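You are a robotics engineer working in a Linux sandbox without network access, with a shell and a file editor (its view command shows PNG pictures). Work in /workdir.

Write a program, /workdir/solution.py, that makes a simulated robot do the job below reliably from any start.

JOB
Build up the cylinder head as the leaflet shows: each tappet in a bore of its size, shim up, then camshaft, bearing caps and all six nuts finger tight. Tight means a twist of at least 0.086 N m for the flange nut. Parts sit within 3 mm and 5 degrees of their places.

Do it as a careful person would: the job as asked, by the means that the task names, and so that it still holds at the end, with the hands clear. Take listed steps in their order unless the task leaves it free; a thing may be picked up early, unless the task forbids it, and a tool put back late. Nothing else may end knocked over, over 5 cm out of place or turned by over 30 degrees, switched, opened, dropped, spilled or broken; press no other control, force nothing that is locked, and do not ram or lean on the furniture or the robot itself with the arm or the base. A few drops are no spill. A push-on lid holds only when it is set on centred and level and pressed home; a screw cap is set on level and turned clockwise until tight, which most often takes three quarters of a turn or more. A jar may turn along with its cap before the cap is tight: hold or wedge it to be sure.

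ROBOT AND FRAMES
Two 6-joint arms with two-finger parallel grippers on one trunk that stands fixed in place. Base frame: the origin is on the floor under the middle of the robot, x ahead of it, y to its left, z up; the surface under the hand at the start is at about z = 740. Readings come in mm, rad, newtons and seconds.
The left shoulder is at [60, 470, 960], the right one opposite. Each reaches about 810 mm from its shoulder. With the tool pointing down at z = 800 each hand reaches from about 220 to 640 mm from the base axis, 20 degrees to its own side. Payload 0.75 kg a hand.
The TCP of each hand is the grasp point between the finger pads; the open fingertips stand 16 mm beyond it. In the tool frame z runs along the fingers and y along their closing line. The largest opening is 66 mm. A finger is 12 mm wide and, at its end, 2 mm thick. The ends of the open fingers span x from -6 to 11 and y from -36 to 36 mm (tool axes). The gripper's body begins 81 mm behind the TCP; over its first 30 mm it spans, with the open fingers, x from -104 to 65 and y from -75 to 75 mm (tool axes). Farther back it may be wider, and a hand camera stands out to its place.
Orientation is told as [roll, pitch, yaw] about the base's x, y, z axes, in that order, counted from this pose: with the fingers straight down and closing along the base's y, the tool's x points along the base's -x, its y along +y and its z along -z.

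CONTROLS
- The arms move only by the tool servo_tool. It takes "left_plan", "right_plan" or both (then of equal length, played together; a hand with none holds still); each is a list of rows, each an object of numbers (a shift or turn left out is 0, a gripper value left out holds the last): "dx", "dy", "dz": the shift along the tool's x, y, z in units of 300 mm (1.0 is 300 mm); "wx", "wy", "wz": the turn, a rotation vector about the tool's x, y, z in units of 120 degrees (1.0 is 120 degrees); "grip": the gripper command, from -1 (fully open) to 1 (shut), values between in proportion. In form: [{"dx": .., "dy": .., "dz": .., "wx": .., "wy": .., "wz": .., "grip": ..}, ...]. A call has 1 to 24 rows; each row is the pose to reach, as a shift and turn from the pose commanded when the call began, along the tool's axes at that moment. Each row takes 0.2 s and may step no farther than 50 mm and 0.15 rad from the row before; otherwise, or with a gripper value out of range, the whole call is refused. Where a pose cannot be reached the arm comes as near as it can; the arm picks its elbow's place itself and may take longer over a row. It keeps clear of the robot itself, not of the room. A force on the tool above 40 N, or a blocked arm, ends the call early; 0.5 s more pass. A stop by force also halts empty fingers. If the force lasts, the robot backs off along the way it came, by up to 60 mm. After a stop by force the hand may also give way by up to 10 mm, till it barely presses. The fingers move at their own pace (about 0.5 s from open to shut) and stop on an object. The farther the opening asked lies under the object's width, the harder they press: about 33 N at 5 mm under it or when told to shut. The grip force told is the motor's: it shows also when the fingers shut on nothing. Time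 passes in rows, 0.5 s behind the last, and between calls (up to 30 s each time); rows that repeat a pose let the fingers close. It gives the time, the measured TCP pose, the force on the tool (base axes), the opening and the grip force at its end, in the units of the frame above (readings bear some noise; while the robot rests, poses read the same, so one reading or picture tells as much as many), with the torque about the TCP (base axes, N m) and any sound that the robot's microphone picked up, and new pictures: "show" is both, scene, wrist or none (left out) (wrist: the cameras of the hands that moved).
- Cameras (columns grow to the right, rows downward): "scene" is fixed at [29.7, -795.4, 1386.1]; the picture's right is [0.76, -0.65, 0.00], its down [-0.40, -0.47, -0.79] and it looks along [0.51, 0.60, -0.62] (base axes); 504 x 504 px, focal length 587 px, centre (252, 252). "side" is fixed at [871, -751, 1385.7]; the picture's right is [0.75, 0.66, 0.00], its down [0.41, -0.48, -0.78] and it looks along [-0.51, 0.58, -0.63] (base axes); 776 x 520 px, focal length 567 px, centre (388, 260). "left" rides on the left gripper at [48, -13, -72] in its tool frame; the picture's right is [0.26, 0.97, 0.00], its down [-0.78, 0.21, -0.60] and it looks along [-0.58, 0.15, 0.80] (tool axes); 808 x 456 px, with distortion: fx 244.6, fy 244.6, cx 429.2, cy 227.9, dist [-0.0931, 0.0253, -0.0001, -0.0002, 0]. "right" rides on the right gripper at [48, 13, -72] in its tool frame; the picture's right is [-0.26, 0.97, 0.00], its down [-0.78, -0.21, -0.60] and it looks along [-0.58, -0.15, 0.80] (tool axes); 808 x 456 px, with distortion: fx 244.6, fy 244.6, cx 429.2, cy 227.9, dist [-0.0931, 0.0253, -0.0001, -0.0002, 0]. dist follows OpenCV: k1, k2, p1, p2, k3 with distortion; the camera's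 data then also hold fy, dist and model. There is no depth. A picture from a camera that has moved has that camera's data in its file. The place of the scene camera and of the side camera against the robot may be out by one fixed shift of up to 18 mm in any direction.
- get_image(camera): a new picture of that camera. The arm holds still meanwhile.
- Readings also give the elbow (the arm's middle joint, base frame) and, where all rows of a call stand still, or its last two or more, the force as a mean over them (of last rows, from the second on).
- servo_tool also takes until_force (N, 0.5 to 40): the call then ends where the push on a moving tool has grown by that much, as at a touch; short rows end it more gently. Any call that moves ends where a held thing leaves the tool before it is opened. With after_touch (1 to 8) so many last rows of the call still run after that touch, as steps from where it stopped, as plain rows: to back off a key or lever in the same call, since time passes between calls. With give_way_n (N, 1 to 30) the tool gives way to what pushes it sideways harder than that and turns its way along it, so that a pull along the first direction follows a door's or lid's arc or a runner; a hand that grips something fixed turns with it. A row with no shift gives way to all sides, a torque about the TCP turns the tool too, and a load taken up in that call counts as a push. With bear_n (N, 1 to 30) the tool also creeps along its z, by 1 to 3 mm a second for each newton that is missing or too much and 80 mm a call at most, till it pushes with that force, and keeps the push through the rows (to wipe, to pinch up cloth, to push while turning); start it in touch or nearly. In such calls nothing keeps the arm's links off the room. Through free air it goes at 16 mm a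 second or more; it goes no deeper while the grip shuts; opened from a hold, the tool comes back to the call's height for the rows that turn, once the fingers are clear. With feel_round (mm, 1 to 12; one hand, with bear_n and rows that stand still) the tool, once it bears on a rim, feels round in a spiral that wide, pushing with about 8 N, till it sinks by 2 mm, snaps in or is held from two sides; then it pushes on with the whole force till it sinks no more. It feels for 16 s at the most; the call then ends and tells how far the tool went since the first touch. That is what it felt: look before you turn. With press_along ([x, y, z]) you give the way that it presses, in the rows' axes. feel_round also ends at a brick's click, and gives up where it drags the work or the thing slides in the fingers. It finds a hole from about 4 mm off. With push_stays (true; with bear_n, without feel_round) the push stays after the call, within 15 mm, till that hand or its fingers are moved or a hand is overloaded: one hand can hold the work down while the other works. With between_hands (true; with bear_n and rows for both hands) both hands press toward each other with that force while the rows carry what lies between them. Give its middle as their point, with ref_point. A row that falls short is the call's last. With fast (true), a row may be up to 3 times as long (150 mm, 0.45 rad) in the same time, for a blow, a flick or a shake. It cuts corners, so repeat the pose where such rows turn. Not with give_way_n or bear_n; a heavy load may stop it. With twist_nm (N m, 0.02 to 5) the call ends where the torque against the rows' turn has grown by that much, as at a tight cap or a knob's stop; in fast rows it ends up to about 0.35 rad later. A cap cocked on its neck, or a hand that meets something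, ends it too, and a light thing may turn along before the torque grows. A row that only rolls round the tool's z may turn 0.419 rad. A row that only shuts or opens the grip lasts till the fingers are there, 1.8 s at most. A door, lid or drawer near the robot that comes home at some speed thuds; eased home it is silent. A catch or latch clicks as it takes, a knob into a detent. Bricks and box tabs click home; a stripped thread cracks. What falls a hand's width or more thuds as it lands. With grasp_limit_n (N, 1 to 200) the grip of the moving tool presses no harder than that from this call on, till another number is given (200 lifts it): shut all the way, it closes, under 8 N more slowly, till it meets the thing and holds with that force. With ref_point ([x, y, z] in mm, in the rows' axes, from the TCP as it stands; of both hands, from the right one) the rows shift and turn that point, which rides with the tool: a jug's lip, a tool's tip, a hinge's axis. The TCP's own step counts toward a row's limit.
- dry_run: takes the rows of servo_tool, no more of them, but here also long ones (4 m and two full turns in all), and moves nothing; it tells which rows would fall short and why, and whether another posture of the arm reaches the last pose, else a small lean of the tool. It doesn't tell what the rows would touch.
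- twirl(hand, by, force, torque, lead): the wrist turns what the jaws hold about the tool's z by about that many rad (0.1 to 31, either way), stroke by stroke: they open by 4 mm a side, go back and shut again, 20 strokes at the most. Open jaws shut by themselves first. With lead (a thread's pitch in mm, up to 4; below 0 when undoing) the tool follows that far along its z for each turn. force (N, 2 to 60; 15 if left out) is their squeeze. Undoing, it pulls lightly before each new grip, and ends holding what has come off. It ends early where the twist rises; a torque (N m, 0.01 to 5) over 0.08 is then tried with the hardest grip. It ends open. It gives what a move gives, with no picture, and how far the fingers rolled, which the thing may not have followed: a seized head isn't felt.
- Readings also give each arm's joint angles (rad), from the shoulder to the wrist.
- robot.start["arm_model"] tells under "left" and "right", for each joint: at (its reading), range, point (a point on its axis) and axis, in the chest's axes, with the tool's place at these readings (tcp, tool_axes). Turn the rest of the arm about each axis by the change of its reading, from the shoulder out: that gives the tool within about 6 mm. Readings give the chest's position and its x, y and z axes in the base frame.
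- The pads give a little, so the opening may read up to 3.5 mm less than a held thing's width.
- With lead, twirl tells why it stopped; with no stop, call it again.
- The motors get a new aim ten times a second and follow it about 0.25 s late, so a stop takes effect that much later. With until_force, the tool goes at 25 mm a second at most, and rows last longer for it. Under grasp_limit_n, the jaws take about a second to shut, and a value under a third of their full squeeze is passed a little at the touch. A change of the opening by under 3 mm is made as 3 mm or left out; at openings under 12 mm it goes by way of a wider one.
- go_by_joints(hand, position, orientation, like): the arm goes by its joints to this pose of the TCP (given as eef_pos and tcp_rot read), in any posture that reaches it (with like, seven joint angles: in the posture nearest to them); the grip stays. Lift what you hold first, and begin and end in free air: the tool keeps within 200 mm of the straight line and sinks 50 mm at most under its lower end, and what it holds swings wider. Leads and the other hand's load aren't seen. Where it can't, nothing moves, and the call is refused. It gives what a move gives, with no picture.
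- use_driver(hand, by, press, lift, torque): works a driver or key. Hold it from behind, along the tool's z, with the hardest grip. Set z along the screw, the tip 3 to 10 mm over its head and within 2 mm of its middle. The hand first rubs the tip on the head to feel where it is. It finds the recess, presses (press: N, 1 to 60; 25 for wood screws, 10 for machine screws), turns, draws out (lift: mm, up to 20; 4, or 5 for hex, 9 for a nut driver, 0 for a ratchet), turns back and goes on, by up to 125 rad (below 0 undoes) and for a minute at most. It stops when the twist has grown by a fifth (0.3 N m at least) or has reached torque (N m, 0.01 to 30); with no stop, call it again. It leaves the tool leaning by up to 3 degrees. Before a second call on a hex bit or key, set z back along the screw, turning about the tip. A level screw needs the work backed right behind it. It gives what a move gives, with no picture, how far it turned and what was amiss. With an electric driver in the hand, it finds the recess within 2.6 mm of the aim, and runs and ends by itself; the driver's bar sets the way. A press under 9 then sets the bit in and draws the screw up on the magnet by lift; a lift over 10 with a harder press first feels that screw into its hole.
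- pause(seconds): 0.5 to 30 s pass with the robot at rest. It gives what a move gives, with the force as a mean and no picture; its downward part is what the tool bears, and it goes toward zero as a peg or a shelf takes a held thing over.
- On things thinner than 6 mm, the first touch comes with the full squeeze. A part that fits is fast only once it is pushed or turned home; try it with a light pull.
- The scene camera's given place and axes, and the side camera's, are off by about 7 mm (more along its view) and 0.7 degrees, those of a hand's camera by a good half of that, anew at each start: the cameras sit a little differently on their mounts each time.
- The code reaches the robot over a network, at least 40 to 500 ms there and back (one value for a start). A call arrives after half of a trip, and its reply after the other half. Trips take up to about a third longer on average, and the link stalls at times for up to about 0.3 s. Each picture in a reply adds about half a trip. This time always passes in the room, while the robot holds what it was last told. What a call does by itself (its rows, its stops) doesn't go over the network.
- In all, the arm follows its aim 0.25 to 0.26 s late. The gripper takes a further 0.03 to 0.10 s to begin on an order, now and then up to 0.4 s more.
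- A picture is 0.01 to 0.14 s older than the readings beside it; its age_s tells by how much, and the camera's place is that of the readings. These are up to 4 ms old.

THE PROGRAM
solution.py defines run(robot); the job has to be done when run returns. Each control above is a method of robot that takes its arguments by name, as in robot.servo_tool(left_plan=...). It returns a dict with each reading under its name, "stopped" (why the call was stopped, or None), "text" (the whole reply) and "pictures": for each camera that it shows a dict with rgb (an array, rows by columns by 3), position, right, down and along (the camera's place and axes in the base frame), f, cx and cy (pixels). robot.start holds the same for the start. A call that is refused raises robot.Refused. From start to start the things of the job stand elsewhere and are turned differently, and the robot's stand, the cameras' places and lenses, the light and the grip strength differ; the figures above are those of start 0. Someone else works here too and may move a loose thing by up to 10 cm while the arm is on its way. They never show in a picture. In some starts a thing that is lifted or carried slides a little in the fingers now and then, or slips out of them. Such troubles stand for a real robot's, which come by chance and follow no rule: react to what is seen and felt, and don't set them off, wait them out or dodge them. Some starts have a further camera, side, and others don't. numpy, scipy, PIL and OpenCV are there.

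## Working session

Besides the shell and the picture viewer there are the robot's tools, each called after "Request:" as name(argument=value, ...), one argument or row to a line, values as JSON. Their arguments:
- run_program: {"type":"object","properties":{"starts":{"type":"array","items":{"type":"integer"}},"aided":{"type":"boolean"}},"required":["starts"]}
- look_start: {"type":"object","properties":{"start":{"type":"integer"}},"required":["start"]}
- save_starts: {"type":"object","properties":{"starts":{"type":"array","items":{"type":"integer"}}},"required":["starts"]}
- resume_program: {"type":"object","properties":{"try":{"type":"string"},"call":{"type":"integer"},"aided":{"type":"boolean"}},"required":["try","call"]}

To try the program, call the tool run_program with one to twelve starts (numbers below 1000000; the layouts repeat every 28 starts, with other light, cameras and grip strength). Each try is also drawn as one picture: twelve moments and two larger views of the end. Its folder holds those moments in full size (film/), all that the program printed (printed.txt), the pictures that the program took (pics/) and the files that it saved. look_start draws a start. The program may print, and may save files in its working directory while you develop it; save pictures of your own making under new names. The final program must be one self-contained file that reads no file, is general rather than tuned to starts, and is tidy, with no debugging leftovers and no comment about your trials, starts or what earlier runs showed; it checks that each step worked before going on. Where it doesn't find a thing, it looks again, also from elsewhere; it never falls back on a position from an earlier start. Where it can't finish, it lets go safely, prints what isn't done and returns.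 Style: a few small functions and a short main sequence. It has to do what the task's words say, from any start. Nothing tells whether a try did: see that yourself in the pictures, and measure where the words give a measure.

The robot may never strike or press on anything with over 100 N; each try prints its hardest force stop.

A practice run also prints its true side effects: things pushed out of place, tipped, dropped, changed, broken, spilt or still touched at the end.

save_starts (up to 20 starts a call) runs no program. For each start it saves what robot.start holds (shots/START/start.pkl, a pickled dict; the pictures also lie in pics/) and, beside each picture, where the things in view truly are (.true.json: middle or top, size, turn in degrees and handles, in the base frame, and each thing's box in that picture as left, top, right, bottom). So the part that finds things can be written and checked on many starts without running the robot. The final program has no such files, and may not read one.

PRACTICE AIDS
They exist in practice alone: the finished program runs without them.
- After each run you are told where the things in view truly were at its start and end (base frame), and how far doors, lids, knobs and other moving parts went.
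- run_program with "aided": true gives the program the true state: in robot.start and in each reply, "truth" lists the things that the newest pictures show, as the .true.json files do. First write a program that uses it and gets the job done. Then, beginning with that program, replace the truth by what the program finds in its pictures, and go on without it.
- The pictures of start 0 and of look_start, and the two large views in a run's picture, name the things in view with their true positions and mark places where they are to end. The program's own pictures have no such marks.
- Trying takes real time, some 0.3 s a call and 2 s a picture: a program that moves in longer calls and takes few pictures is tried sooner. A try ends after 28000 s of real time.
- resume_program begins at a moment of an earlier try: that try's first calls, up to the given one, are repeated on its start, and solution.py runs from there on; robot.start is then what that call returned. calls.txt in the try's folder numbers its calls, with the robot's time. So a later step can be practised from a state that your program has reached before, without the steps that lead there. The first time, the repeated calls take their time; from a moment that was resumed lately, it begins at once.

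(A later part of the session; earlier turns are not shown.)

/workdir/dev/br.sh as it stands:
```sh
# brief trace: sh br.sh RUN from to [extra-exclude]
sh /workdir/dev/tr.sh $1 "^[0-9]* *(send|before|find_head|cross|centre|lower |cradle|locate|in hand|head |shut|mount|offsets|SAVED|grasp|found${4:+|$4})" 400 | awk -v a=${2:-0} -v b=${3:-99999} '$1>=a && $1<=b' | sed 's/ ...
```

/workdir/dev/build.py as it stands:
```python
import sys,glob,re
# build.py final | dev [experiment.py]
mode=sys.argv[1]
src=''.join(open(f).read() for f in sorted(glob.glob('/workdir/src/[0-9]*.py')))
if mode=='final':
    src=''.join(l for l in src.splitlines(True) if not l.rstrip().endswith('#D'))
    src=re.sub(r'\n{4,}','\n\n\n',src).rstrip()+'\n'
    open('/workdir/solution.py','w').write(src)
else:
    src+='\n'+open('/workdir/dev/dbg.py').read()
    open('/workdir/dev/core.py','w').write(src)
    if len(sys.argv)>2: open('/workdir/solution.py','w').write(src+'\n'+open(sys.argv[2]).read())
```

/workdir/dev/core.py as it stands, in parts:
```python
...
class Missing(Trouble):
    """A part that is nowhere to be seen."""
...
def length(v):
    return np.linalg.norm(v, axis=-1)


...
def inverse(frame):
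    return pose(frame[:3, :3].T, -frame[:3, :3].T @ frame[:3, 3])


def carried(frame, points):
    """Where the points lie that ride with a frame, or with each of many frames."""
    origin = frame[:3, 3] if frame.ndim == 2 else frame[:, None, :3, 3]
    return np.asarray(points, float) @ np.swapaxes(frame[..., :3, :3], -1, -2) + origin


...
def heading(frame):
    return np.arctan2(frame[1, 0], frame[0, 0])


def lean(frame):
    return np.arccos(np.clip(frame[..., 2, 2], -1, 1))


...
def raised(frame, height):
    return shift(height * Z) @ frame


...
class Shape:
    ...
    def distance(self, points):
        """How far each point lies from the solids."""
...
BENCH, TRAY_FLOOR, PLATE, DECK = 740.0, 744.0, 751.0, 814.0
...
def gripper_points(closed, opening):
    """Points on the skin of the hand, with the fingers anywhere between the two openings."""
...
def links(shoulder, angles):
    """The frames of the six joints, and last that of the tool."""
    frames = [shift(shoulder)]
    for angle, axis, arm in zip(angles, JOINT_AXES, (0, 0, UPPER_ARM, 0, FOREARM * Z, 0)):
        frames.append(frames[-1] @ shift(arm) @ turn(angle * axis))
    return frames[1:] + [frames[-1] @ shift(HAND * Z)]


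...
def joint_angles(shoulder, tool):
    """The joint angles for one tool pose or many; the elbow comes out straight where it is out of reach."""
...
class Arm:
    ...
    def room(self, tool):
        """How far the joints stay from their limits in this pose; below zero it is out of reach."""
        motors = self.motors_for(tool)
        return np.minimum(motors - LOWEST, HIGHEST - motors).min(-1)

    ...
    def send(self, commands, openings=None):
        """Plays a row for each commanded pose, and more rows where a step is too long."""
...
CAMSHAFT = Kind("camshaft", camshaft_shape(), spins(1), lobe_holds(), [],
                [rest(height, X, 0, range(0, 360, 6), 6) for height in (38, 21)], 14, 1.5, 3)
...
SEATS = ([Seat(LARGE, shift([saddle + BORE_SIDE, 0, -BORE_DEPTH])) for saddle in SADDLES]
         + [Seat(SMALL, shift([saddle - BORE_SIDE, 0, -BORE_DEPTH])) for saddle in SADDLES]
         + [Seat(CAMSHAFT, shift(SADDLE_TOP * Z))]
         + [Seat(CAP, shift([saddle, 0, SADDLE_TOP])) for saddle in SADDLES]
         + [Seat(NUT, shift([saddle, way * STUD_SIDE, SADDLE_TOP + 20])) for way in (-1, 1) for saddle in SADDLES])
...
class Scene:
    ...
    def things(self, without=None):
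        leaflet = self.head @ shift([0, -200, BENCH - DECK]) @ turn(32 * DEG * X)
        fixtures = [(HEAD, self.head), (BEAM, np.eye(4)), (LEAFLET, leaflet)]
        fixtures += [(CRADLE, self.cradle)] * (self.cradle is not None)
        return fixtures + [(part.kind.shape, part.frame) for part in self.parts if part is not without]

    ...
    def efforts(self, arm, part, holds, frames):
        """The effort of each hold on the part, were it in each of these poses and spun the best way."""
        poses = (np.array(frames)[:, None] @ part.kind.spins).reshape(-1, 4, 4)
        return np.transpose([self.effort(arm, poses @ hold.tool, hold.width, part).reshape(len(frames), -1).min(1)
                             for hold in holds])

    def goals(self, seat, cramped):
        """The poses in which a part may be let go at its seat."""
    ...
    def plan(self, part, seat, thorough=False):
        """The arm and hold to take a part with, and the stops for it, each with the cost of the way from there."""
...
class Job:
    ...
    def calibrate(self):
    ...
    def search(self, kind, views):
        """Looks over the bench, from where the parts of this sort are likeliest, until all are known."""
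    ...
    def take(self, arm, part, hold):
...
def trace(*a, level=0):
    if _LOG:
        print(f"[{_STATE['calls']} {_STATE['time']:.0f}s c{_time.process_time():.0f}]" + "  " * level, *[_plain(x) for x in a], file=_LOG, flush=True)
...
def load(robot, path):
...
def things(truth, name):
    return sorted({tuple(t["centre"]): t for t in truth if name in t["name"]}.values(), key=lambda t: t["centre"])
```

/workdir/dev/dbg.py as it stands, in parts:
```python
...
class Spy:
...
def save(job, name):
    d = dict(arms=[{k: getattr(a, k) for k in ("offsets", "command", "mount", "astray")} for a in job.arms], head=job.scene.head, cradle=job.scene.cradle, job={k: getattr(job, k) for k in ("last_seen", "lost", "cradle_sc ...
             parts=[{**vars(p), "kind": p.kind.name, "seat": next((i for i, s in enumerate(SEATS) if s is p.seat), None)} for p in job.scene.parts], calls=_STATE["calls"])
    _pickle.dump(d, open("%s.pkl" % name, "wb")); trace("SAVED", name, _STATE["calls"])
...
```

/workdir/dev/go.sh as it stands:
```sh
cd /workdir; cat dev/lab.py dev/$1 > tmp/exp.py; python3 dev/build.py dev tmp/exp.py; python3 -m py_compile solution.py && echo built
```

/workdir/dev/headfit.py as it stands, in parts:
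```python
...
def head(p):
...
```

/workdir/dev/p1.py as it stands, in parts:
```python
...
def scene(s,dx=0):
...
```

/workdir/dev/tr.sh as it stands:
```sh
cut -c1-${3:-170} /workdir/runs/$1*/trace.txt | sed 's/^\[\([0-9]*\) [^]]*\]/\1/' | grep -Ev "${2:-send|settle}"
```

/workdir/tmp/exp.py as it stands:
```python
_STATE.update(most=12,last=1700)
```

```bash
cd /workdir; for s in 1 21; do echo == $s; sh dev/br.sh 024_start$s 0 9999 "xxx" | awk '/TROUBLE/{f=1} f' | tail -60; done
```

```text
== 1
272 STOP relay [363.3 17.9 811.4] lean 0.0 hand 5.0
278 TROUBLE the small tappet has slid in the fingers
279 PLAN small tappet [363.1 20.4 815.7] right 1.09 tilt -5
279 STOP relay [363.3 17.9 811.4] lean 0.0 hand 13.53
293 lowered [-0.4 0.4 -0.3 -0.5 0.9 -0.3]
295 PLAN small tappet [362.2 17.7 811.6] right 1.1 tilt -5
309 STOP seat [396.8 -134.1 804.1] lean 0.0 hand 5.0
313 TROUBLE the small tappet has slid in the fingers
314 PLAN small tappet [395.5 -136.4 835.2] right 1.02 tilt -5
314 STOP seat [396.8 -134.1 804.1] lean 0.0 hand 12.16
347 lowered [2.2 0.2 -1.8 2 0.5 4.5]
347 TROUBLE the small tappet would not go down
348 PLAN small tappet [397.1 -136.2 808.8] right 1.02 tilt -5
348 STOP seat [396.8 -134.1 804.1] lean 0.0 hand 12.16
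367 lowered [2.3 1.4 -0.2 1 1.1 5.1]
367 TROUBLE the small tappet would not go down
368 PLAN small tappet [398 -135.3 809.2] right 1.02 tilt -5
368 STOP seat [396.8 -134.1 804.1] lean 0.0 hand 12.16
387 TROUBLE the small tappet has slid in the fingers
388 PLAN small tappet [396.9 -132.1 808.9] right 1.02 tilt -5
388 STOP relay [430.2 -233.9 811.4] lean 0.0 hand 0.81
405 lowered [-0.1 0.2 -0.1 -0.2 -0.3 1.1]
407 PLAN small tappet [431 -233.6 812] right 1.02 tilt -5
421 STOP seat [396.8 -134.1 804.1] lean 0.0 hand 5.0
430 TROUBLE the small tappet has slid in the fingers
431 PLAN small tappet [397.1 -138.2 818.3] right 1.05 tilt -10
431 STOP seat [396.8 -134.1 804.1] lean 0.0 hand 17.97
453 lowered [1.8 3 -0.2 0.8 0.7 5.2]
453 TROUBLE the small tappet would not go down
454 PLAN small tappet [397.7 -134.7 809.1] right 1.02 tilt -5
454 STOP seat [396.8 -134.1 804.1] lean 0.0 hand 17.97
473 TROUBLE the small tappet has slid in the fingers
474 PLAN small tappet [396.4 -130.9 809.5] right 1.02 tilt -5
474 STOP relay [430.2 -233.9 811.4] lean 0.0 hand 2.93
489 lowered [-0.1 0.2 0.2 0.5 -0.7 1]
491 PLAN small tappet [430.9 -232.7 812.2] right 1.02 tilt -5
504 STOP seat [396.8 -134.1 804.1] lean 0.0 hand 5.0
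518 lowered [0.6 -0.1 0 -0.3 -0 0.3]
521 inspect (68, 0.94) [0.1 0 -0 -0 -0.1 -1.1] T[400, -136, 811] 0
521 PLAN small tappet [465.6 271.7 740.9] left 1.31 tilt 10
537 STOP seat [396.5 -42.1 804.1] lean 0.0 hand 10.0
557 TROUBLE the small tappet has slid in the fingers
558 PLAN small tappet [397 -41.5 805.9] right 1.08 tilt -5
558 STOP relay [363.3 17.9 811.4] lean 0.0 hand 21.04
571 lowered [0 -0.1 -0.2 1.1 -1 0.2]
573 PLAN small tappet [364 16.9 812.3] right 1.12 tilt 15
589 STOP seat [396.5 -42.1 804.1] lean 0.0 hand 15.0
605 lowered [0.1 -0 0.4 -0.5 0.7 -0.1]
608 inspect (71, 0.99) [-0.4 -0.5 0 0.6 0.1 -0.7] T[400, -44, 811] 0
608 PLAN camshaft [539.1 -163.9 760] right 3.27 tilt -180
623 !! stopped the arm was blocked
623 TROUBLE the arm was blocked
626 PLAN camshaft [528.5 -170.5 797.8] right 3.28 tilt -180
626 STOP seat [396.7 -108 841.8] lean 120.0 hand 10.0
627 !! stopped the arm was blocked
627 TROUBLE the arm was blocked
630 PLAN camshaft [497.5 -192 809.2] right 3.28 tilt -180
630 STOP seat [396.7 -108 841.8] lean 120.0 hand 10.0
631 !! stopped the arm was blocked
631 TROUBLE the arm was blocked
== 21
200 TROUBLE the small tappet has slid in the fingers
201 PLAN small tappet [569.7 -4.8 839.1] right 1.7 tilt 35
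201 STOP seat [604.2 -75.2 805.2] lean 0.0 hand 34.57
214 lowered [-1.3 -0.7 -0.1 -0.4 -0.4 -0.2]
217 inspect (72, 1.0) [0.2 -2.2 144.1 -0.2 0.6 -0.3] T[600, -78, 811] 0
217 PLAN small tappet [692 326.1 740.2] left 4.1 tilt 35
231 STOP seat [604.6 17.1 810.5] lean 7.0 hand 36.2
246 lowered [0.5 -1.2 0.4 0.6 0.2 0.5]
249 inspect (82, 1.0) [-12.6 0.4 0 -0.2 -0.3 10.1] T[598, 14, 821] 15
249 PLAN small tappet [604.6 16.6 807.2] right 2.65 tilt 45
269 TROUBLE the fingers missed the small tappet
270 PLAN small tappet [606.2 16.9 808.5] right 2.71 tilt 45
271 !! stopped the force on the tool passed its limit at 54 N (the readings are from after the stop)
271 TROUBLE the force on the tool passed its limit at 54 N (the readings are from after the stop)
274 PLAN small tappet [606.2 16.9 808.5] right 2.71 tilt 45
279 TROUBLE the small tappet has turned
280 PLAN small tappet [607.3 17.9 809.7] right 3.79 tilt 45
309 LOST small tappet [607.7 18.8 810.5] T[596, 14, 821] 33
309 TROUBLE the small tappet is not where it was
323 PLAN small tappet [698.6 396.5 740.4] left 4.09 tilt 35
335 STOP seat [604.6 17.1 810.5] lean 7.0 hand 36.2
341 TROUBLE the small tappet has slid in the fingers
342 PLAN small tappet [607.3 14.1 838.6] right 2.59 tilt 45
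342 STOP seat [605 17.4 810.6] lean 14.0 hand 42.95
365 lowered [0.2 -4.5 0.3 -0.1 4.1 16.4]
365 TROUBLE the small tappet would not go down
366 PLAN small tappet [606.6 17.5 827.6] right 2.69 tilt 45
366 STOP seat [605 17.4 810.6] lean 14.0 hand 42.95
384 lowered [0.3 -2.8 -0 -0.2 4.4 16.1]
384 TROUBLE the small tappet would not go down
385 PLAN small tappet [606.2 18 827.4] right 2.71 tilt 45
385 STOP seat [605 17.4 810.6] lean 14.0 hand 42.95
405 lowered [0.5 -2 0.9 -0.5 4.5 16.2]
405 TROUBLE the small tappet would not go down
406 PLAN small tappet [606.8 18.3 827.6] right 2.72 tilt 45
406 STOP seat [605 17.4 810.6] lean 14.0 hand 42.95
427 lowered [0.6 -2.5 0.7 0.4 4.5 16.2]
427 TROUBLE the small tappet would not go down
428 PLAN small tappet [607.1 17.6 827.3] right 2.72 tilt 45
428 STOP seat [605 17.4 810.6] lean 14.0 hand 42.95
446 lowered [0.6 -1.8 -0.1 -0.5 4.1 16.2]
446 TROUBLE the small tappet would not go down
447 PLAN small tappet [606.4 17.8 827.6] right 2.72 tilt 45
447 STOP seat [605 17.4 810.6] lean 14.0 hand 42.95
467 lowered [0.2 -1.5 0.4 -0.1 4.4 16.3]
467 TROUBLE the small tappet would not go down
468 PLAN small tappet [606.8 17.8 827.5] right 2.72 tilt 45
468 STOP seat [605 17.4 810.6] lean 14.0 hand 42.95
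480 TROUBLE the small tappet has slid in the fingers
```

```bash
cd /workdir; cat dev/p1.py | head -40; cat > dev/p2.py <<'E'
import sys; sys.path.insert(0,'/workdir/dev')
from core import *
import pickle
def job_of(run,name):
    class R: start=pickle.load(open('/workdir/shots/0/start.pkl','rb'))
    return load(R,'/workdir/runs/%s/%s.pkl'%(run,name))
if __name__=='__main__':
  for run in sys.argv[1:]:
    job=job_of(run,'seat5');S=job.scene
    cam=[p for p in S.parts if p.kind is CAMSHAFT][0]
    print(run,'head',S.head[:3,3],'cam',cam.frame[:3,3],np.degrees(heading(cam.frame)),'roll',np.degrees(np.arctan2(cam.frame[2,1],cam.frame[2,2])),'cradle',None if S.cradle is None else S.cradle[:3,3],[np.degrees(a.offsets) for a in job.arms])
    H=CAMSHAFT.holds;goals=[g.frame for g in S.goals(SEATS[6],True)]
    for arm in job.arms:
        E=S.efforts(arm,cam,H,[cam.frame,*goals])
        tools=np.array([cam.frame@h.tool for h in H]);room=np.minimum(arm.room(tools),arm.room(raised(tools,40)))
        steep=np.degrees(np.pi-lean(tools))
        print(' ',arm.side,'finite at pick',np.isfinite(E[0]).sum(),'at goals',np.isfinite(E[1:]).sum(1),'both',np.isfinite(E[0]+E[1:].min(0)).sum(),'room>0 at pick',((room>0)&(steep<60)).sum())
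        ok=np.flatnonzero((room>0)&(steep<60)&np.isfinite(E[1:].min(0)))
        rows=[]
        for i in ok:
            pts=gripper_points(H[i].width,H[i].width+5);w=carried(tools[i],pts);mar=np.clip(-pts[:,2]/8-4,0,12)
            g=[((s.distance(carried(inverse(f),w))-mar).min(),n) for n,(s,f) in enumerate(S.things(cam))]+[((w[:,2]-BENCH+1-mar).min(),-1)]
            rows.append((min(g),i,steep[i].round(),room[i].round(2),E[1:,i].min().round(2)))
        for r in sorted(rows,reverse=True)[:4]: print('    ',r)
E
python3 dev/p2.py 024_start4 024_start23 024_start9 024_start1 | sed 's/np.float64//g; s/np.int64//g'
```

```text
from core import *
import os,pickle,sys,time,core
lay=pickle.load(open('/workdir/tmp/layouts2.pkl','rb'))
class FA(Arm):
    def __init__(s,side):
        s.side=side;s.way=1 if side=='left' else -1;s.shoulder=np.array([60.,470*s.way,960]);s.offsets=np.zeros(6);s.load=None
def scene(s,dx=0):
    H,th=lay[s];H=upright([H[0,3]+dx,H[1,3],DECK],90*DEG if H.shape!=(4,4) else heading(H))
    S=Scene([FA('left'),FA('right')],H)
    for t in th:
        k=KIND[t['name']]
        if k is CAMSHAFT:
            F=upright(t['centre'],np.radians(t['yaw']+180))@shift(-20.2*X)@turn(np.radians(t['tilt'])*X)
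            S.cradle=upright([*F[:2,3],PLATE],heading(F)) if t['centre'][2]>775 else upright([H[0,3]-155,H[1,3],PLATE],90*DEG)
        else: F=upright([*t['centre'][:2],744],np.radians(t['yaw']))
        S.parts.append(Part(k,F));S.first_places.append((k,F))
    return S
def route(S,part,seat):
    txt=''
    try:
        for k in range(5):
            arm,h,stops=S.plan(part,seat);p=S.choose_stop(arm,part,h,[Stop(part.frame,0,0)]).frame@h.tool
            st=S.choose_stop(arm,part,h,stops);q=st.frame@h.tool
            txt+='%s%d'%(arm.side[0],tilt_of(h))
            if part.fallen or seat.kind is CAMSHAFT: txt+='[%d,%d]'%tuple(round(180-np.degrees(lean(f))) for f in(p,q))
            e=S.effort(arm,np.array([p,q]),h.width,part).max()
            if e>.6: txt+='(%.1f)'%e
            l=np.degrees(lean(st.frame));txt+='/%d'%round(l) if l>1 else ''
            if st.final: break
            part.frame=st.frame;txt+='d' if part.frame[2,3]>800 else 'c' if abs(part.frame[2,3]-751)<1 else 't'
    except Trouble: txt+='XXX'
    return txt
if __name__=='__main__':
  for s in map(int,sys.argv[1:]):
    S=scene(s);o=[];t0=time.time()
    for seat in SEATS[:int(os.environ.get('N',16))]:
        w=(S.head@seat.frame)[:3,3]
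        part=min((p for p in S.parts if p.kind is seat.kind and not p.seated),key=lambda p:length(p.middle-w))
        txt=route(S,part,seat)
        part.frame=S.head@seat.frame;part.seated=True
024_start4 head [444.77 -13.01 812.58] cam [ 429.12 -246.09  762.06] -5.979683693959538 roll -33.316358771452535 cradle [279.44 -20.13 750.53] [array([ 0.16, -0.47,  0.62, -1.75, -0.33, -0.34]), array([-1.46, -0.36,  0.07,  2.52,  3.58,  2.06])]
  left finite at pick 0 at goals [76 84 61] both 0 room>0 at pick 0
  right finite at pick 125 at goals [26 25  9] both 0 room>0 at pick 254
     (((-8.5), 0), (485), (46.0), (0.28), (2.73))
     (((-8.754954601528336), 0), (494), (45.0), (0.26), (1.51))
     (((-9.97780578569351), 0), (495), (44.0), (0.23), (0.13))
     (((-10.322818660262095), 0), (483), (44.0), (0.22), (0.16))
024_start23 head [601.4  -63.3  813.72] cam [ 434.99 -108.93  780.61] 87.99486483732377 roll -0.02464347821276896 cradle None [array([ 1.09, -0.19, -0.14, -3.53, -0.25, -1.78]), array([ 0.51,  0.2 , -0.44, -2.17,  0.66,  1.26])]
  left finite at pick 59 at goals [0 0 0] both 0 room>0 at pick 50
  right finite at pick 176 at goals [1 5 0] both 0 room>0 at pick 174
024_start9 head [ 449.52 -103.6   811.85] cam [271.65 -77.01 779.13] 87.72034737806248 roll -0.03009936923254654 cradle [ 270.64 -106.92  748.49] [array([ 0.79, -0.31,  0.37,  0.42,  2.6 ,  1.39]), array([ 0.39, -0.3 ,  0.52,  1.4 , -1.96, -0.46])]
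  left finite at pick 0 at goals [22 29 16] both 0 room>0 at pick 154
     (((-8.5), 1), (531), (35.0), (0.1), (0.13))
     (((-8.5), 1), (530), (30.0), (0.18), (0.2))
     (((-8.5), 1), (504), (30.0), (0.17), (0.14))
     (((-8.5), 1), (502), (31.0), (0.01), (0.11))
  right finite at pick 0 at goals [66 75 51] both 0 room>0 at pick 248
     (((0.0), 3), (578), (22.0), (0.53), (1.88))
     (((0.0), 3), (569), (25.0), (0.55), (1.53))
     (((0.0), 3), (568), (22.0), (0.52), (1.1))
     (((-1.26434969587919), 1), (553), (11.0), (0.28), (2.45))
024_start1 head [ 396.74 -107.99  811.37] cam [ 539.11 -163.9   759.99] 86.3600488708957 roll 126.04963377155002 cradle [ 232.73 -119.91  750.29] [array([-0.34,  0.28, -0.27,  1.67,  1.79, -0.98]), array([ 0.89,  0.12,  0.07, -1.28,  0.03,  2.6 ])]
  left finite at pick 0 at goals [34 45 26] both 0 room>0 at pick 0
  right finite at pick 51 at goals [ 82 100  79] both 27 room>0 at pick 135
     (((13.023907711606284), -1), (160), (4.0), (0.21), (0.07))
     (((13.013637631596112), -1), (146), (4.0), (0.19), (0.0))
     (((12.943463673104816), -1), (145), (5.0), (0.13), (0.02))
     (((12.927625360693924), -1), (161), (5.0), (0.15), (0.08))
```

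```bash
cd /workdir; sh dev/tr.sh 024_start1 "xxx" 200 | awk '$1>=619' | sed 's/  */ /g' | grep -v "!!" | cut -c1-150; grep -h cradle runs/024_start*/trace.txt; sh dev/tr.sh 024_start0 "xxx" 200 | grep -B3 -A6 "!! stopped" | sed 's/  */ /g' | cut -c1-150
```

```text
619 send right 2 at [540.4 -135.1 772.3] e [-4 -9 -6 1 -3 -4] q [595 1015 876 16 1173 -944] w 47.6 F [-11.1, -6.4, 1.5] 
619 lower [0.7 0.6 0.5] push 0.0 0
620 locate (102, 0.5) [-0.6 0.2 0.3 0.2 -1.2 0.5]
620 grasp error [1.9 0.9 0.5 0.5 0.9 1.5] TRUE [543.0, -148.0, 763.0] yaw -94.0 tilt 123 off [-3.5 4.1 -2. ]
621 send right 3 at [540.2 -134.8 772.1] e [-4 -9 -6 1 -3 -4] q [596 1015 876 16 1172 -943] w 33.6 F [-1.7, -2.0, 4.9] 
621 shut 33.6 31.8
622 send right 2 at [544.4 -131.7 779.5] e [0 -94 -3 -1 -7 1] q [595 1015 852 18 1182 -944] w 33.6 F [0.7, 0.5, -13.1] 
623 send right 6 at [543.2 -131.6 792.4] e [-1 -143 -18 -1 2 -3] q [596 1016 805 20 1253 -942] w 33.6 F [1.4, 0.2, -6.1] stopped in row 6 (right hand)
623 TROUBLE stopped in row 6 (right hand): the arm was blocked; the commanded pose is now the measured one
625 send right 7 at [535.8 -137.3 806.1] e [0 -65 -14 -0 13 3] q [596 1019 750 19 1370 -942] w 33.6 F [1.6, 1.0, -13.7] 
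626 PLAN camshaft [528.5 -170.5 797.8] right 3.28 tilt -180
626 STOP seat [396.7 -108 841.8] lean 120.0 hand 10.0
626 cross right 940 [394.7 -78.7 890.1]
627 send right 13 at [526.3 -143.3 822.3] e [-0 -112 -258 -1 277 -1] q [595 1022 690 23 1499 -942] w 33.6 F [1.3, 0.8, -6.3] stopped in row 7 (right h
627 TROUBLE stopped in row 7 (right hand): the arm was blocked; the commanded pose is now the measured one
629 send right 7 at [522.9 -145.5 857.5] e [-0 -26 -20 1 11 2] q [596 1022 576 22 1649 -940] w 33.6 F [-7.1, -4.4, -11.3] 
630 PLAN camshaft [497.5 -192 809.2] right 3.28 tilt -180
630 STOP seat [396.7 -108 841.8] lean 120.0 hand 10.0
630 cross right 960 [394.7 -78.7 890.1]
631 send right 13 at [493.1 -166.7 822.7] e [0 -138 -276 -1 331 -3] q [595 1023 712 22 1679 -941] w 33.6 F [0.3, 0.0, -7.6] stopped in row 5 (right ha
631 TROUBLE stopped in row 5 (right hand): the arm was blocked; the commanded pose is now the measured one
[44 75s c11] cradle (26, 1.0) [230.9 -119.2 751] 90.29
[48 83s c15] cradle (35, 1.0) [231.8 -121.1 751.1] 90.34
[61 117s c27] cradle (58, 1.0) [232.7 -119.9 750.3] 90.19
[315 536s c67] cradle (34, 0.65) [468.2 -24.6 748.4] 89.79
[317 540s c69] cradle (38, 0.83) [469.3 -9.2 748.3] 89.68
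[323 557s c73] cradle (36, 0.95) [468.2 -9.3 750.1] 89.42
[40 65s c8] cradle (61, 1.0) [279.4 -20.1 750.5] 89.25
[43 80s c11] cradle (39, 0.65) [270.6 -106.9 748.5] 87.52
845 send right 20 at [517.9 -66.1 885.6] e [6 -12 -1 -7 -3 9] q [794 843 862 -254 1181 834] w 12.2 F [-10.3, -10.8, 1.0] 
846 send right 20 at [517.5 -66.5 884.7] e [5 -10 -7 -4 1 6] q [795 841 869 -256 1177 838] w 13.5 F [-9.5, -10.3, -0.6] 
847 send right 20 at [516.5 -66.1 883.7] e [3 -12 -5 -4 -4 7] q [797 843 867 -256 1181 837] w 13.5 F [-9.3, -10.2, -0.1] 
848 !! stopped stopped in row 10 (right hand): the force on the tool passed its limit at 42 N (the readings are from after the stop); the commanded po
848 send right 20 at [517.5 -65.6 884.9] e [88 77 -168 -285 189 900] q [712 754 1031 24 988 -56] w 23.7 F [-5.9, -4.5, -0.8] stopped in row 10 (right 
848 TROUBLE stopped in row 10 (right hand): the force on the tool passed its limit at 42 N (the readings are from after the stop); the commanded pose 
850 send right 7 at [515.5 -65.8 916.7] e [-5 -33 -14 9 12 -6] q [717 751 920 13 1135 -45] w 23.7 F [0.1, 0.1, -3.1] 
851 strokes cost 1.33
852 send right 1 at [513.3 -67.9 928] e [1 -9 -7 -2 -6 3] q [716 753 875 15 1202 -48] w 23.7 F [-9.1, -7.5, -1.0] 
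852 cross right 780 [517.6 -66.2 916.1]
```

View /workdir/runs/024_start1/film.png

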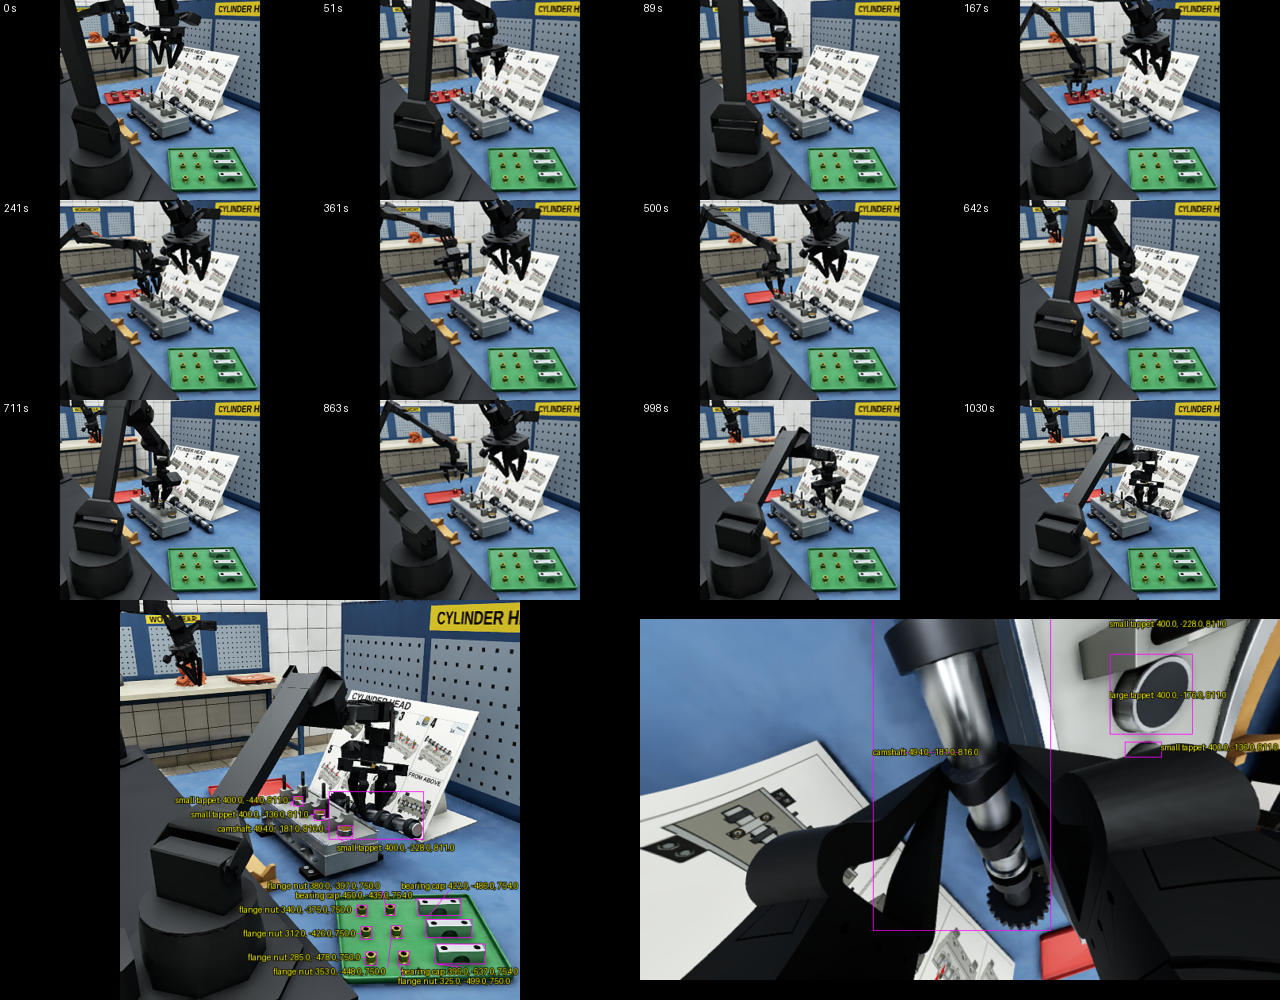

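```bash
cd /workdir; cat > dev/f2.py <<'E'
import sys,re,glob; sys.path.insert(0,'/workdir/dev')
from core import *
def sends(run):
    prev={};out=[];load=False
    for l in open('/workdir/runs/%s/trace.txt'%run):
        if 'PLAN' in l: cam='camshaft' in l
        m=re.match(r'\[(\d+) .*?\] +send (\w+) (\d+) at \[(.*?)\] e \[(.*?)\] q \[(.*?)\] w (\S+) F \[(.*?)\]',l)
        if not m: continue
        e,q=np.array(m[5].split(),float),np.array(m[6].split(),float);w=float(m[7])
        load='cam' in dir() and cam and 30<w<42
        if m[2] in prev: out.append(dict(call=int(m[1]),side=m[2],rows=int(m[3]),at=np.array(m[4].split(),float),e=e,q=q,dq=q-prev[m[2]],load=load,F=np.array(m[8].split(','),float),stop='stopped' in l))
        prev[m[2]]=q
    return out
if __name__=='__main__':
  for run in sys.argv[1:]:
    S=sends(run)
    for side in('left','right'):
        rows=[]
        for s in S:
            if s['side']!=side or s['load'] or s['stop']: continue
            L=links(np.zeros(3),s['q']/1000);g=length(L[2][:2,3])*1.0+length(L[4][:2,3])*1.0
            if abs(s['dq'][1])>15 and s['rows']<8: rows.append((g,np.sign(s['dq'][1]),s['e'][1]))
        r=np.array(rows);o=[]
        for lo in range(300,900,100):
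            k=(r[:,0]>lo)&(r[:,0]<=lo+100)
            o.append('%d:%s/%s'%(lo,*[('%d'%np.median(r[k&(r[:,1]==d),2]) if (k&(r[:,1]==d)).sum()>1 else '.') for d in(-1,1)]))
        print(run,side,'up/down',' '.join(o))
    for s in S:
        if s['load'] and (s['rows']>2 or abs(s['dq'][1])>4):
            L=links(np.zeros(3),s['q']/1000);print('   L',s['call'],s['rows'],'g',int(length(L[2][:2,3])+length(L[4][:2,3])),'r',int(length(L[6][:2,3])),'dq',s['dq'][1:3],'e',s['e'][1:3],'Fz',s['F'][2],s['stop'] or '')
E
python3 dev/f2.py 024_start0 024_start1 024_start4 024_start9 024_start21 024_start23
```

```text
024_start0 left up/down 300:./. 400:./. 500:./. 600:-46/-1 700:./-7 800:-46/-10
024_start0 right up/down 300:./. 400:./. 500:-46/. 600:-44/-4 700:-52/-9 800:-53/-7
   L 423 3 g 635 r 449 dq [ 1. -2.] e [-7. -6.] Fz 1.6 
   L 424 1 g 633 r 453 dq [-14.  -6.] e [-70. -19.] Fz -14.1 
   L 425 6 g 617 r 463 dq [-81. -43.] e [-72. -14.] Fz -14.2 
   L 427 9 g 575 r 469 dq [-160. -162.] e [-68. -19.] Fz -13.7 
   L 428 6 g 752 r 558 dq [ 347. -546.] e [-28. -12.] Fz -10.4 
   L 429 6 g 758 r 556 dq [ 35. 136.] e [-25.  -1.] Fz -6.7 
   L 431 5 g 753 r 556 dq [ 0. 64.] e [-72.  -5.] Fz -10.5 
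024_start1 left up/down 300:./1 400:./. 500:-41/-2 600:-49/-3 700:-50/-7 800:-56/-7
024_start1 right up/down 300:./. 400:./0 500:-42/. 600:-49/-2 700:-52/-6 800:-54/-9
   L 621 3 g 857 r 586 dq [0. 0.] e [-9. -6.] Fz 4.9 
   L 623 6 g 863 r 590 dq [  1. -47.] e [-143.  -18.] Fz -6.1 True
   L 625 7 g 867 r 581 dq [  3. -55.] e [-65. -14.] Fz -13.7 
   L 627 13 g 871 r 570 dq [  3. -60.] e [-112. -258.] Fz -6.3 True
   L 629 7 g 873 r 565 dq [   0. -114.] e [-26. -20.] Fz -11.3 
   L 631 13 g 870 r 529 dq [  1. 136.] e [-138. -276.] Fz -7.6 True
024_start4 left up/down 300:./. 400:./. 500:-43/. 600:-45/-3 700:-50/-7 800:-54/-10
024_start4 right up/down 300:./. 400:./. 500:./. 600:-54/-15 700:-59/-19 800:-61/-22
024_start9 left up/down 300:./. 400:./. 500:./. 600:-46/-4 700:-49/-7 800:-44/-8
024_start9 right up/down 300:./. 400:./. 500:./. 600:-44/-2 700:-47/-3 800:-48/-6
024_start21 left up/down 300:./. 400:./. 500:./. 600:./-1 700:-52/-7 800:-60/-16
024_start21 right up/down 300:./. 400:./. 500:./. 600:./. 700:./. 800:-52/-9
024_start23 left up/down 300:./. 400:./. 500:./. 600:./. 700:-48/-8 800:-52/-10
024_start23 right up/down 300:./. 400:./. 500:./. 600:./. 700:-50/-7 800:-55/-9
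```

```bash
cd /workdir; cat > dev/y3.py <<'E'
def run(robot):
    robot=Spy(robot);job=Job(robot);job.calibrate();job.search(CAMSHAFT,8)
    cam=[p for p in job.scene.parts if p.kind is CAMSHAFT][0];save(job,'cam')
    arm,hold,stops=job.scene.plan(cam,SEATS[6])
    slide=arm.slide
    def stop(tool,pace=6):
        if arm.load: raise Missing('x')
        slide(tool,pace)
    arm.slide=stop
    try: job.take(arm,cam,hold)
    except Missing: pass
    arm.slide=slide
    def ramp(n,step,joint=1):
        for k in range(n):
            q=joint_angles(arm.shoulder,arm.command);q[joint]-=step
            try: arm.send([links(arm.shoulder,q)[-1]]*2)
            except Trouble as t: trace('T',arm.reply['text']);break
            trace('M',arm.reply[arm.side+'_moment'])
    ramp(6,0.012,2)
    ramp(26,0.012)
    trace('END')
E
sh dev/go.sh y3.py
```

```text
built
```

Request:
run_program(
  starts=[1],
  aided=true,
)

```text
start 1: the program ran to its end; ended at 170 s after 91 calls; force stops 0; side effects: ch cam is still touched; picture: runs/025_start1/film.png
truly, at the start (base frame, mm): large tappet middle [408.0, 280.0, 757.0], turned -100.0 degrees; small tappet middle [396.0, 211.0, 757.0], turned -100.0 degrees; large tappet middle [335.0, 222.0, 757.0], turned -100.0 degrees; small tappet middle [469.0, 269.0, 757.0], turned -100.0 degrees; large tappet middle [347.0, 291.0, 757.0], turned -100.0 degrees; small tappet middle [457.0, 200.0, 757.0], turned -100.0 degrees; camshaft middle [543.0, -148.0, 763.0], turned -94.0 degrees; bearing cap middle [450.0, -435.0, 754.0], turned -118.0 degrees; bearing cap middle [422.0, -486.0, 754.0], turned -118.0 degrees; bearing cap middle [395.0, -537.0, 754.0], turned -118.0 degrees; flange nut middle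 [380.0, -397.0, 750.0], turned -118.0 degrees; flange nut middle [340.0, -375.0, 750.0], turned -118.0 degrees; flange nut middle [353.0, -448.0, 750.0], turned -118.0 degrees; flange nut middle [312.0, -426.0, 750.0], turned -118.0 degrees; flange nut middle [325.0, -499.0, 750.0], turned -118.0 degrees; flange nut middle [285.0, -478.0, 750.0], turned -118.0 degrees
truly, at the end (base frame, mm): large tappet middle [408.0, 280.0, 757.0], turned -100.0 degrees; small tappet middle [396.0, 211.0, 757.0], turned -100.0 degrees; large tappet middle [335.0, 222.0, 757.0], turned -100.0 degrees; small tappet middle [469.0, 269.0, 757.0], turned -100.0 degrees; large tappet middle [347.0, 291.0, 757.0], turned -100.0 degrees; small tappet middle [457.0, 200.0, 757.0], turned -100.0 degrees; camshaft middle [553.0, -141.0, 763.0], turned -93.0 degrees; bearing cap middle [450.0, -435.0, 754.0], turned -118.0 degrees; bearing cap middle [422.0, -486.0, 754.0], turned -118.0 degrees; bearing cap middle [395.0, -537.0, 754.0], turned -118.0 degrees; flange nut middle [380.0, -397.0, 750.0], turned -118.0 degrees; flange nut middle [340.0, -375.0, 750.0], turned -118.0 degrees; flange nut middle [353.0, -448.0, 750.0], turned -118.0 degrees; flange nut middle [312.0, -426.0, 750.0], turned -118.0 degrees; flange nut middle [325.0, -499.0, 750.0], turned -118.0 degrees; flange nut middle [285.0, -478.0, 750.0], turned -118.0 degrees
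```

```bash
cd /workdir; sh dev/tr.sh 025_start1 "xxx" 200 | awk '/shut/{f=1} f' | sed 's/  */ /g; s/send right 2 //' | cut -c1-150 | paste - - | cut -c1-170
```

```text
76 shut 33.6 31.8	77 at [539.4 -135.7 770.2] e [-2 -19 -1 -1 -14 2] q [594 1022 869 19 1182 -951] w 33.6 F [-13.0, -10.0, 0.0] 
77 M [0.13, -0.08, 0.01]	78 at [541.1 -134.5 770.1] e [-2 -24 -4 0 -12 2] q [594 1027 861 18 1179 -951] w 33.6 F [-13.8, -7.9, -3.3] 
78 M [0.18, -0.12, 0.06]	79 at [541.9 -134.3 770.2] e [-2 -24 -17 -0 -7 3] q [594 1026 861 19 1175 -952] w 33.6 F [-12.9, -8.8, -3.4] 
79 M [-0.04, 0.03, 0.08]	80 at [544.1 -133 771.1] e [-1 -26 -21 -0 -4 1] q [593 1029 853 18 1172 -950] w 33.6 F [-13.6, -7.6, -5.4] 
80 M [0.1, 0.0, 0.13]	81 at [547.7 -129.1 774.7] e [-3 -33 -8 -0 -8 5] q [595 1036 828 18 1176 -954] w 33.6 F [-7.7, -3.7, -0.9] 
81 M [-0.04, 0.0, 0.06]	82 at [548.8 -127.9 776.4] e [-3 -30 -21 -1 -2 1] q [596 1032 829 19 1169 -951] w 33.6 F [-11.9, -8.2, -7.0] 
82 M [0.06, 0.04, 0.06]	83 at [550.3 -126.9 779.4] e [-4 -44 -7 0 -11 -2] q [596 1034 816 18 1178 -948] w 33.6 F [-9.9, -6.8, -8.1] 
83 M [0.14, -0.04, -0.02]	84 at [550.8 -127.1 779.1] e [-4 -54 -12 2 -4 -0] q [596 1033 821 17 1171 -949] w 33.6 F [-5.3, -3.7, -9.7] 
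84 M [0.18, -0.07, 0.01]	85 at [550.8 -127.1 779.2] e [-4 -66 -12 2 -4 -0] q [596 1032 821 17 1171 -949] w 33.6 F [5.2, 2.7, -11.4] 
85 M [0.11, -0.08, 0.0]	86 at [550.4 -127.2 777.1] e [-4 -79 -16 1 2 1] q [596 1034 825 17 1166 -950] w 33.6 F [9.9, 7.7, -11.5] 
86 M [0.0, 0.11, 0.03]	87 at [550.1 -127.3 777] e [-3 -91 -16 0 0 1] q [596 1034 824 18 1168 -950] w 33.6 F [4.0, 2.7, -13.9] 
87 M [0.06, -0.09, 0.07]	88 at [549.9 -127.5 777.1] e [-3 -104 -15 0 -3 -1] q [595 1034 824 18 1170 -948] w 33.6 F [3.4, 2.6, -15.5] 
88 M [0.21, -0.07, 0.06]	89 at [550.2 -127.6 776.8] e [-3 -115 -18 2 2 0] q [596 1034 827 16 1166 -950] w 33.6 F [22.1, 14.6, -14.3] 
89 M [-0.15, 0.18, 0.05]	90 at [550.4 -127.4 777.5] e [-4 -126 -17 3 1 -3] q [596 1033 825 15 1167 -947] w 33.6 F [21.9, 15.6, -16.9] 
90 M [-0.07, 0.13, 0.05]	91 !! stopped stopped in row 2 (right hand): the arm was blocked; the commanded pose is now the measured one
91 at [548.9 -128.1 775] e [-3 -143 -16 -1 -5 3] q [595 1038 824 19 1172 -952] w 33.6 F [-10.1, -5.9, -5.2] stopped in row 2 (right hand): the arm was	91 T time: 169.9
left_eef_pos: [333.2, 425.2, 1037.0]	left_tcp_rot: [-0.038, -0.394, 0.014]
left_wrist_force: [1.3, 0.6, 1.8]	left_moment: [-0.04, 0.19, -0.04]
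left_grip_width: 66.1	left_finger_force: 0.0
left_joint angles: [0.192, -0.525, 0.0, 2.19, -0.047, 1.082, 0.211]	left_elbow: [-37.1, 489.0, 1249.1]
right_eef_pos: [552.7, -132.1, 776.5]	right_tcp_rot: [-0.077, -0.077, 1.544]
right_wrist_force: [-10.1, -5.9, -5.2]	right_moment: [0.02, -0.13, 0.09]
right_grip_width: 33.6	right_finger_force: 25.1
right_joint angles: [0.595, 1.038, 0.0, 0.824, 0.017, 1.173, -0.953]	right_elbow: [298.9, -308.1, 1061.1]
right joints allow a turn about the tool's z of: [4.014, -2.094]	chest position: [0.1, -0.0, 960.1]
chest axes: [[1.0, 0.0, -0.0001], [0.0, 1.0, 0.0], [0.0001, 0.0, 1.0]]	stops so far: 1
stopped in row 2 (right hand): the arm was blocked; the commanded pose is now the measured one	91 END
```

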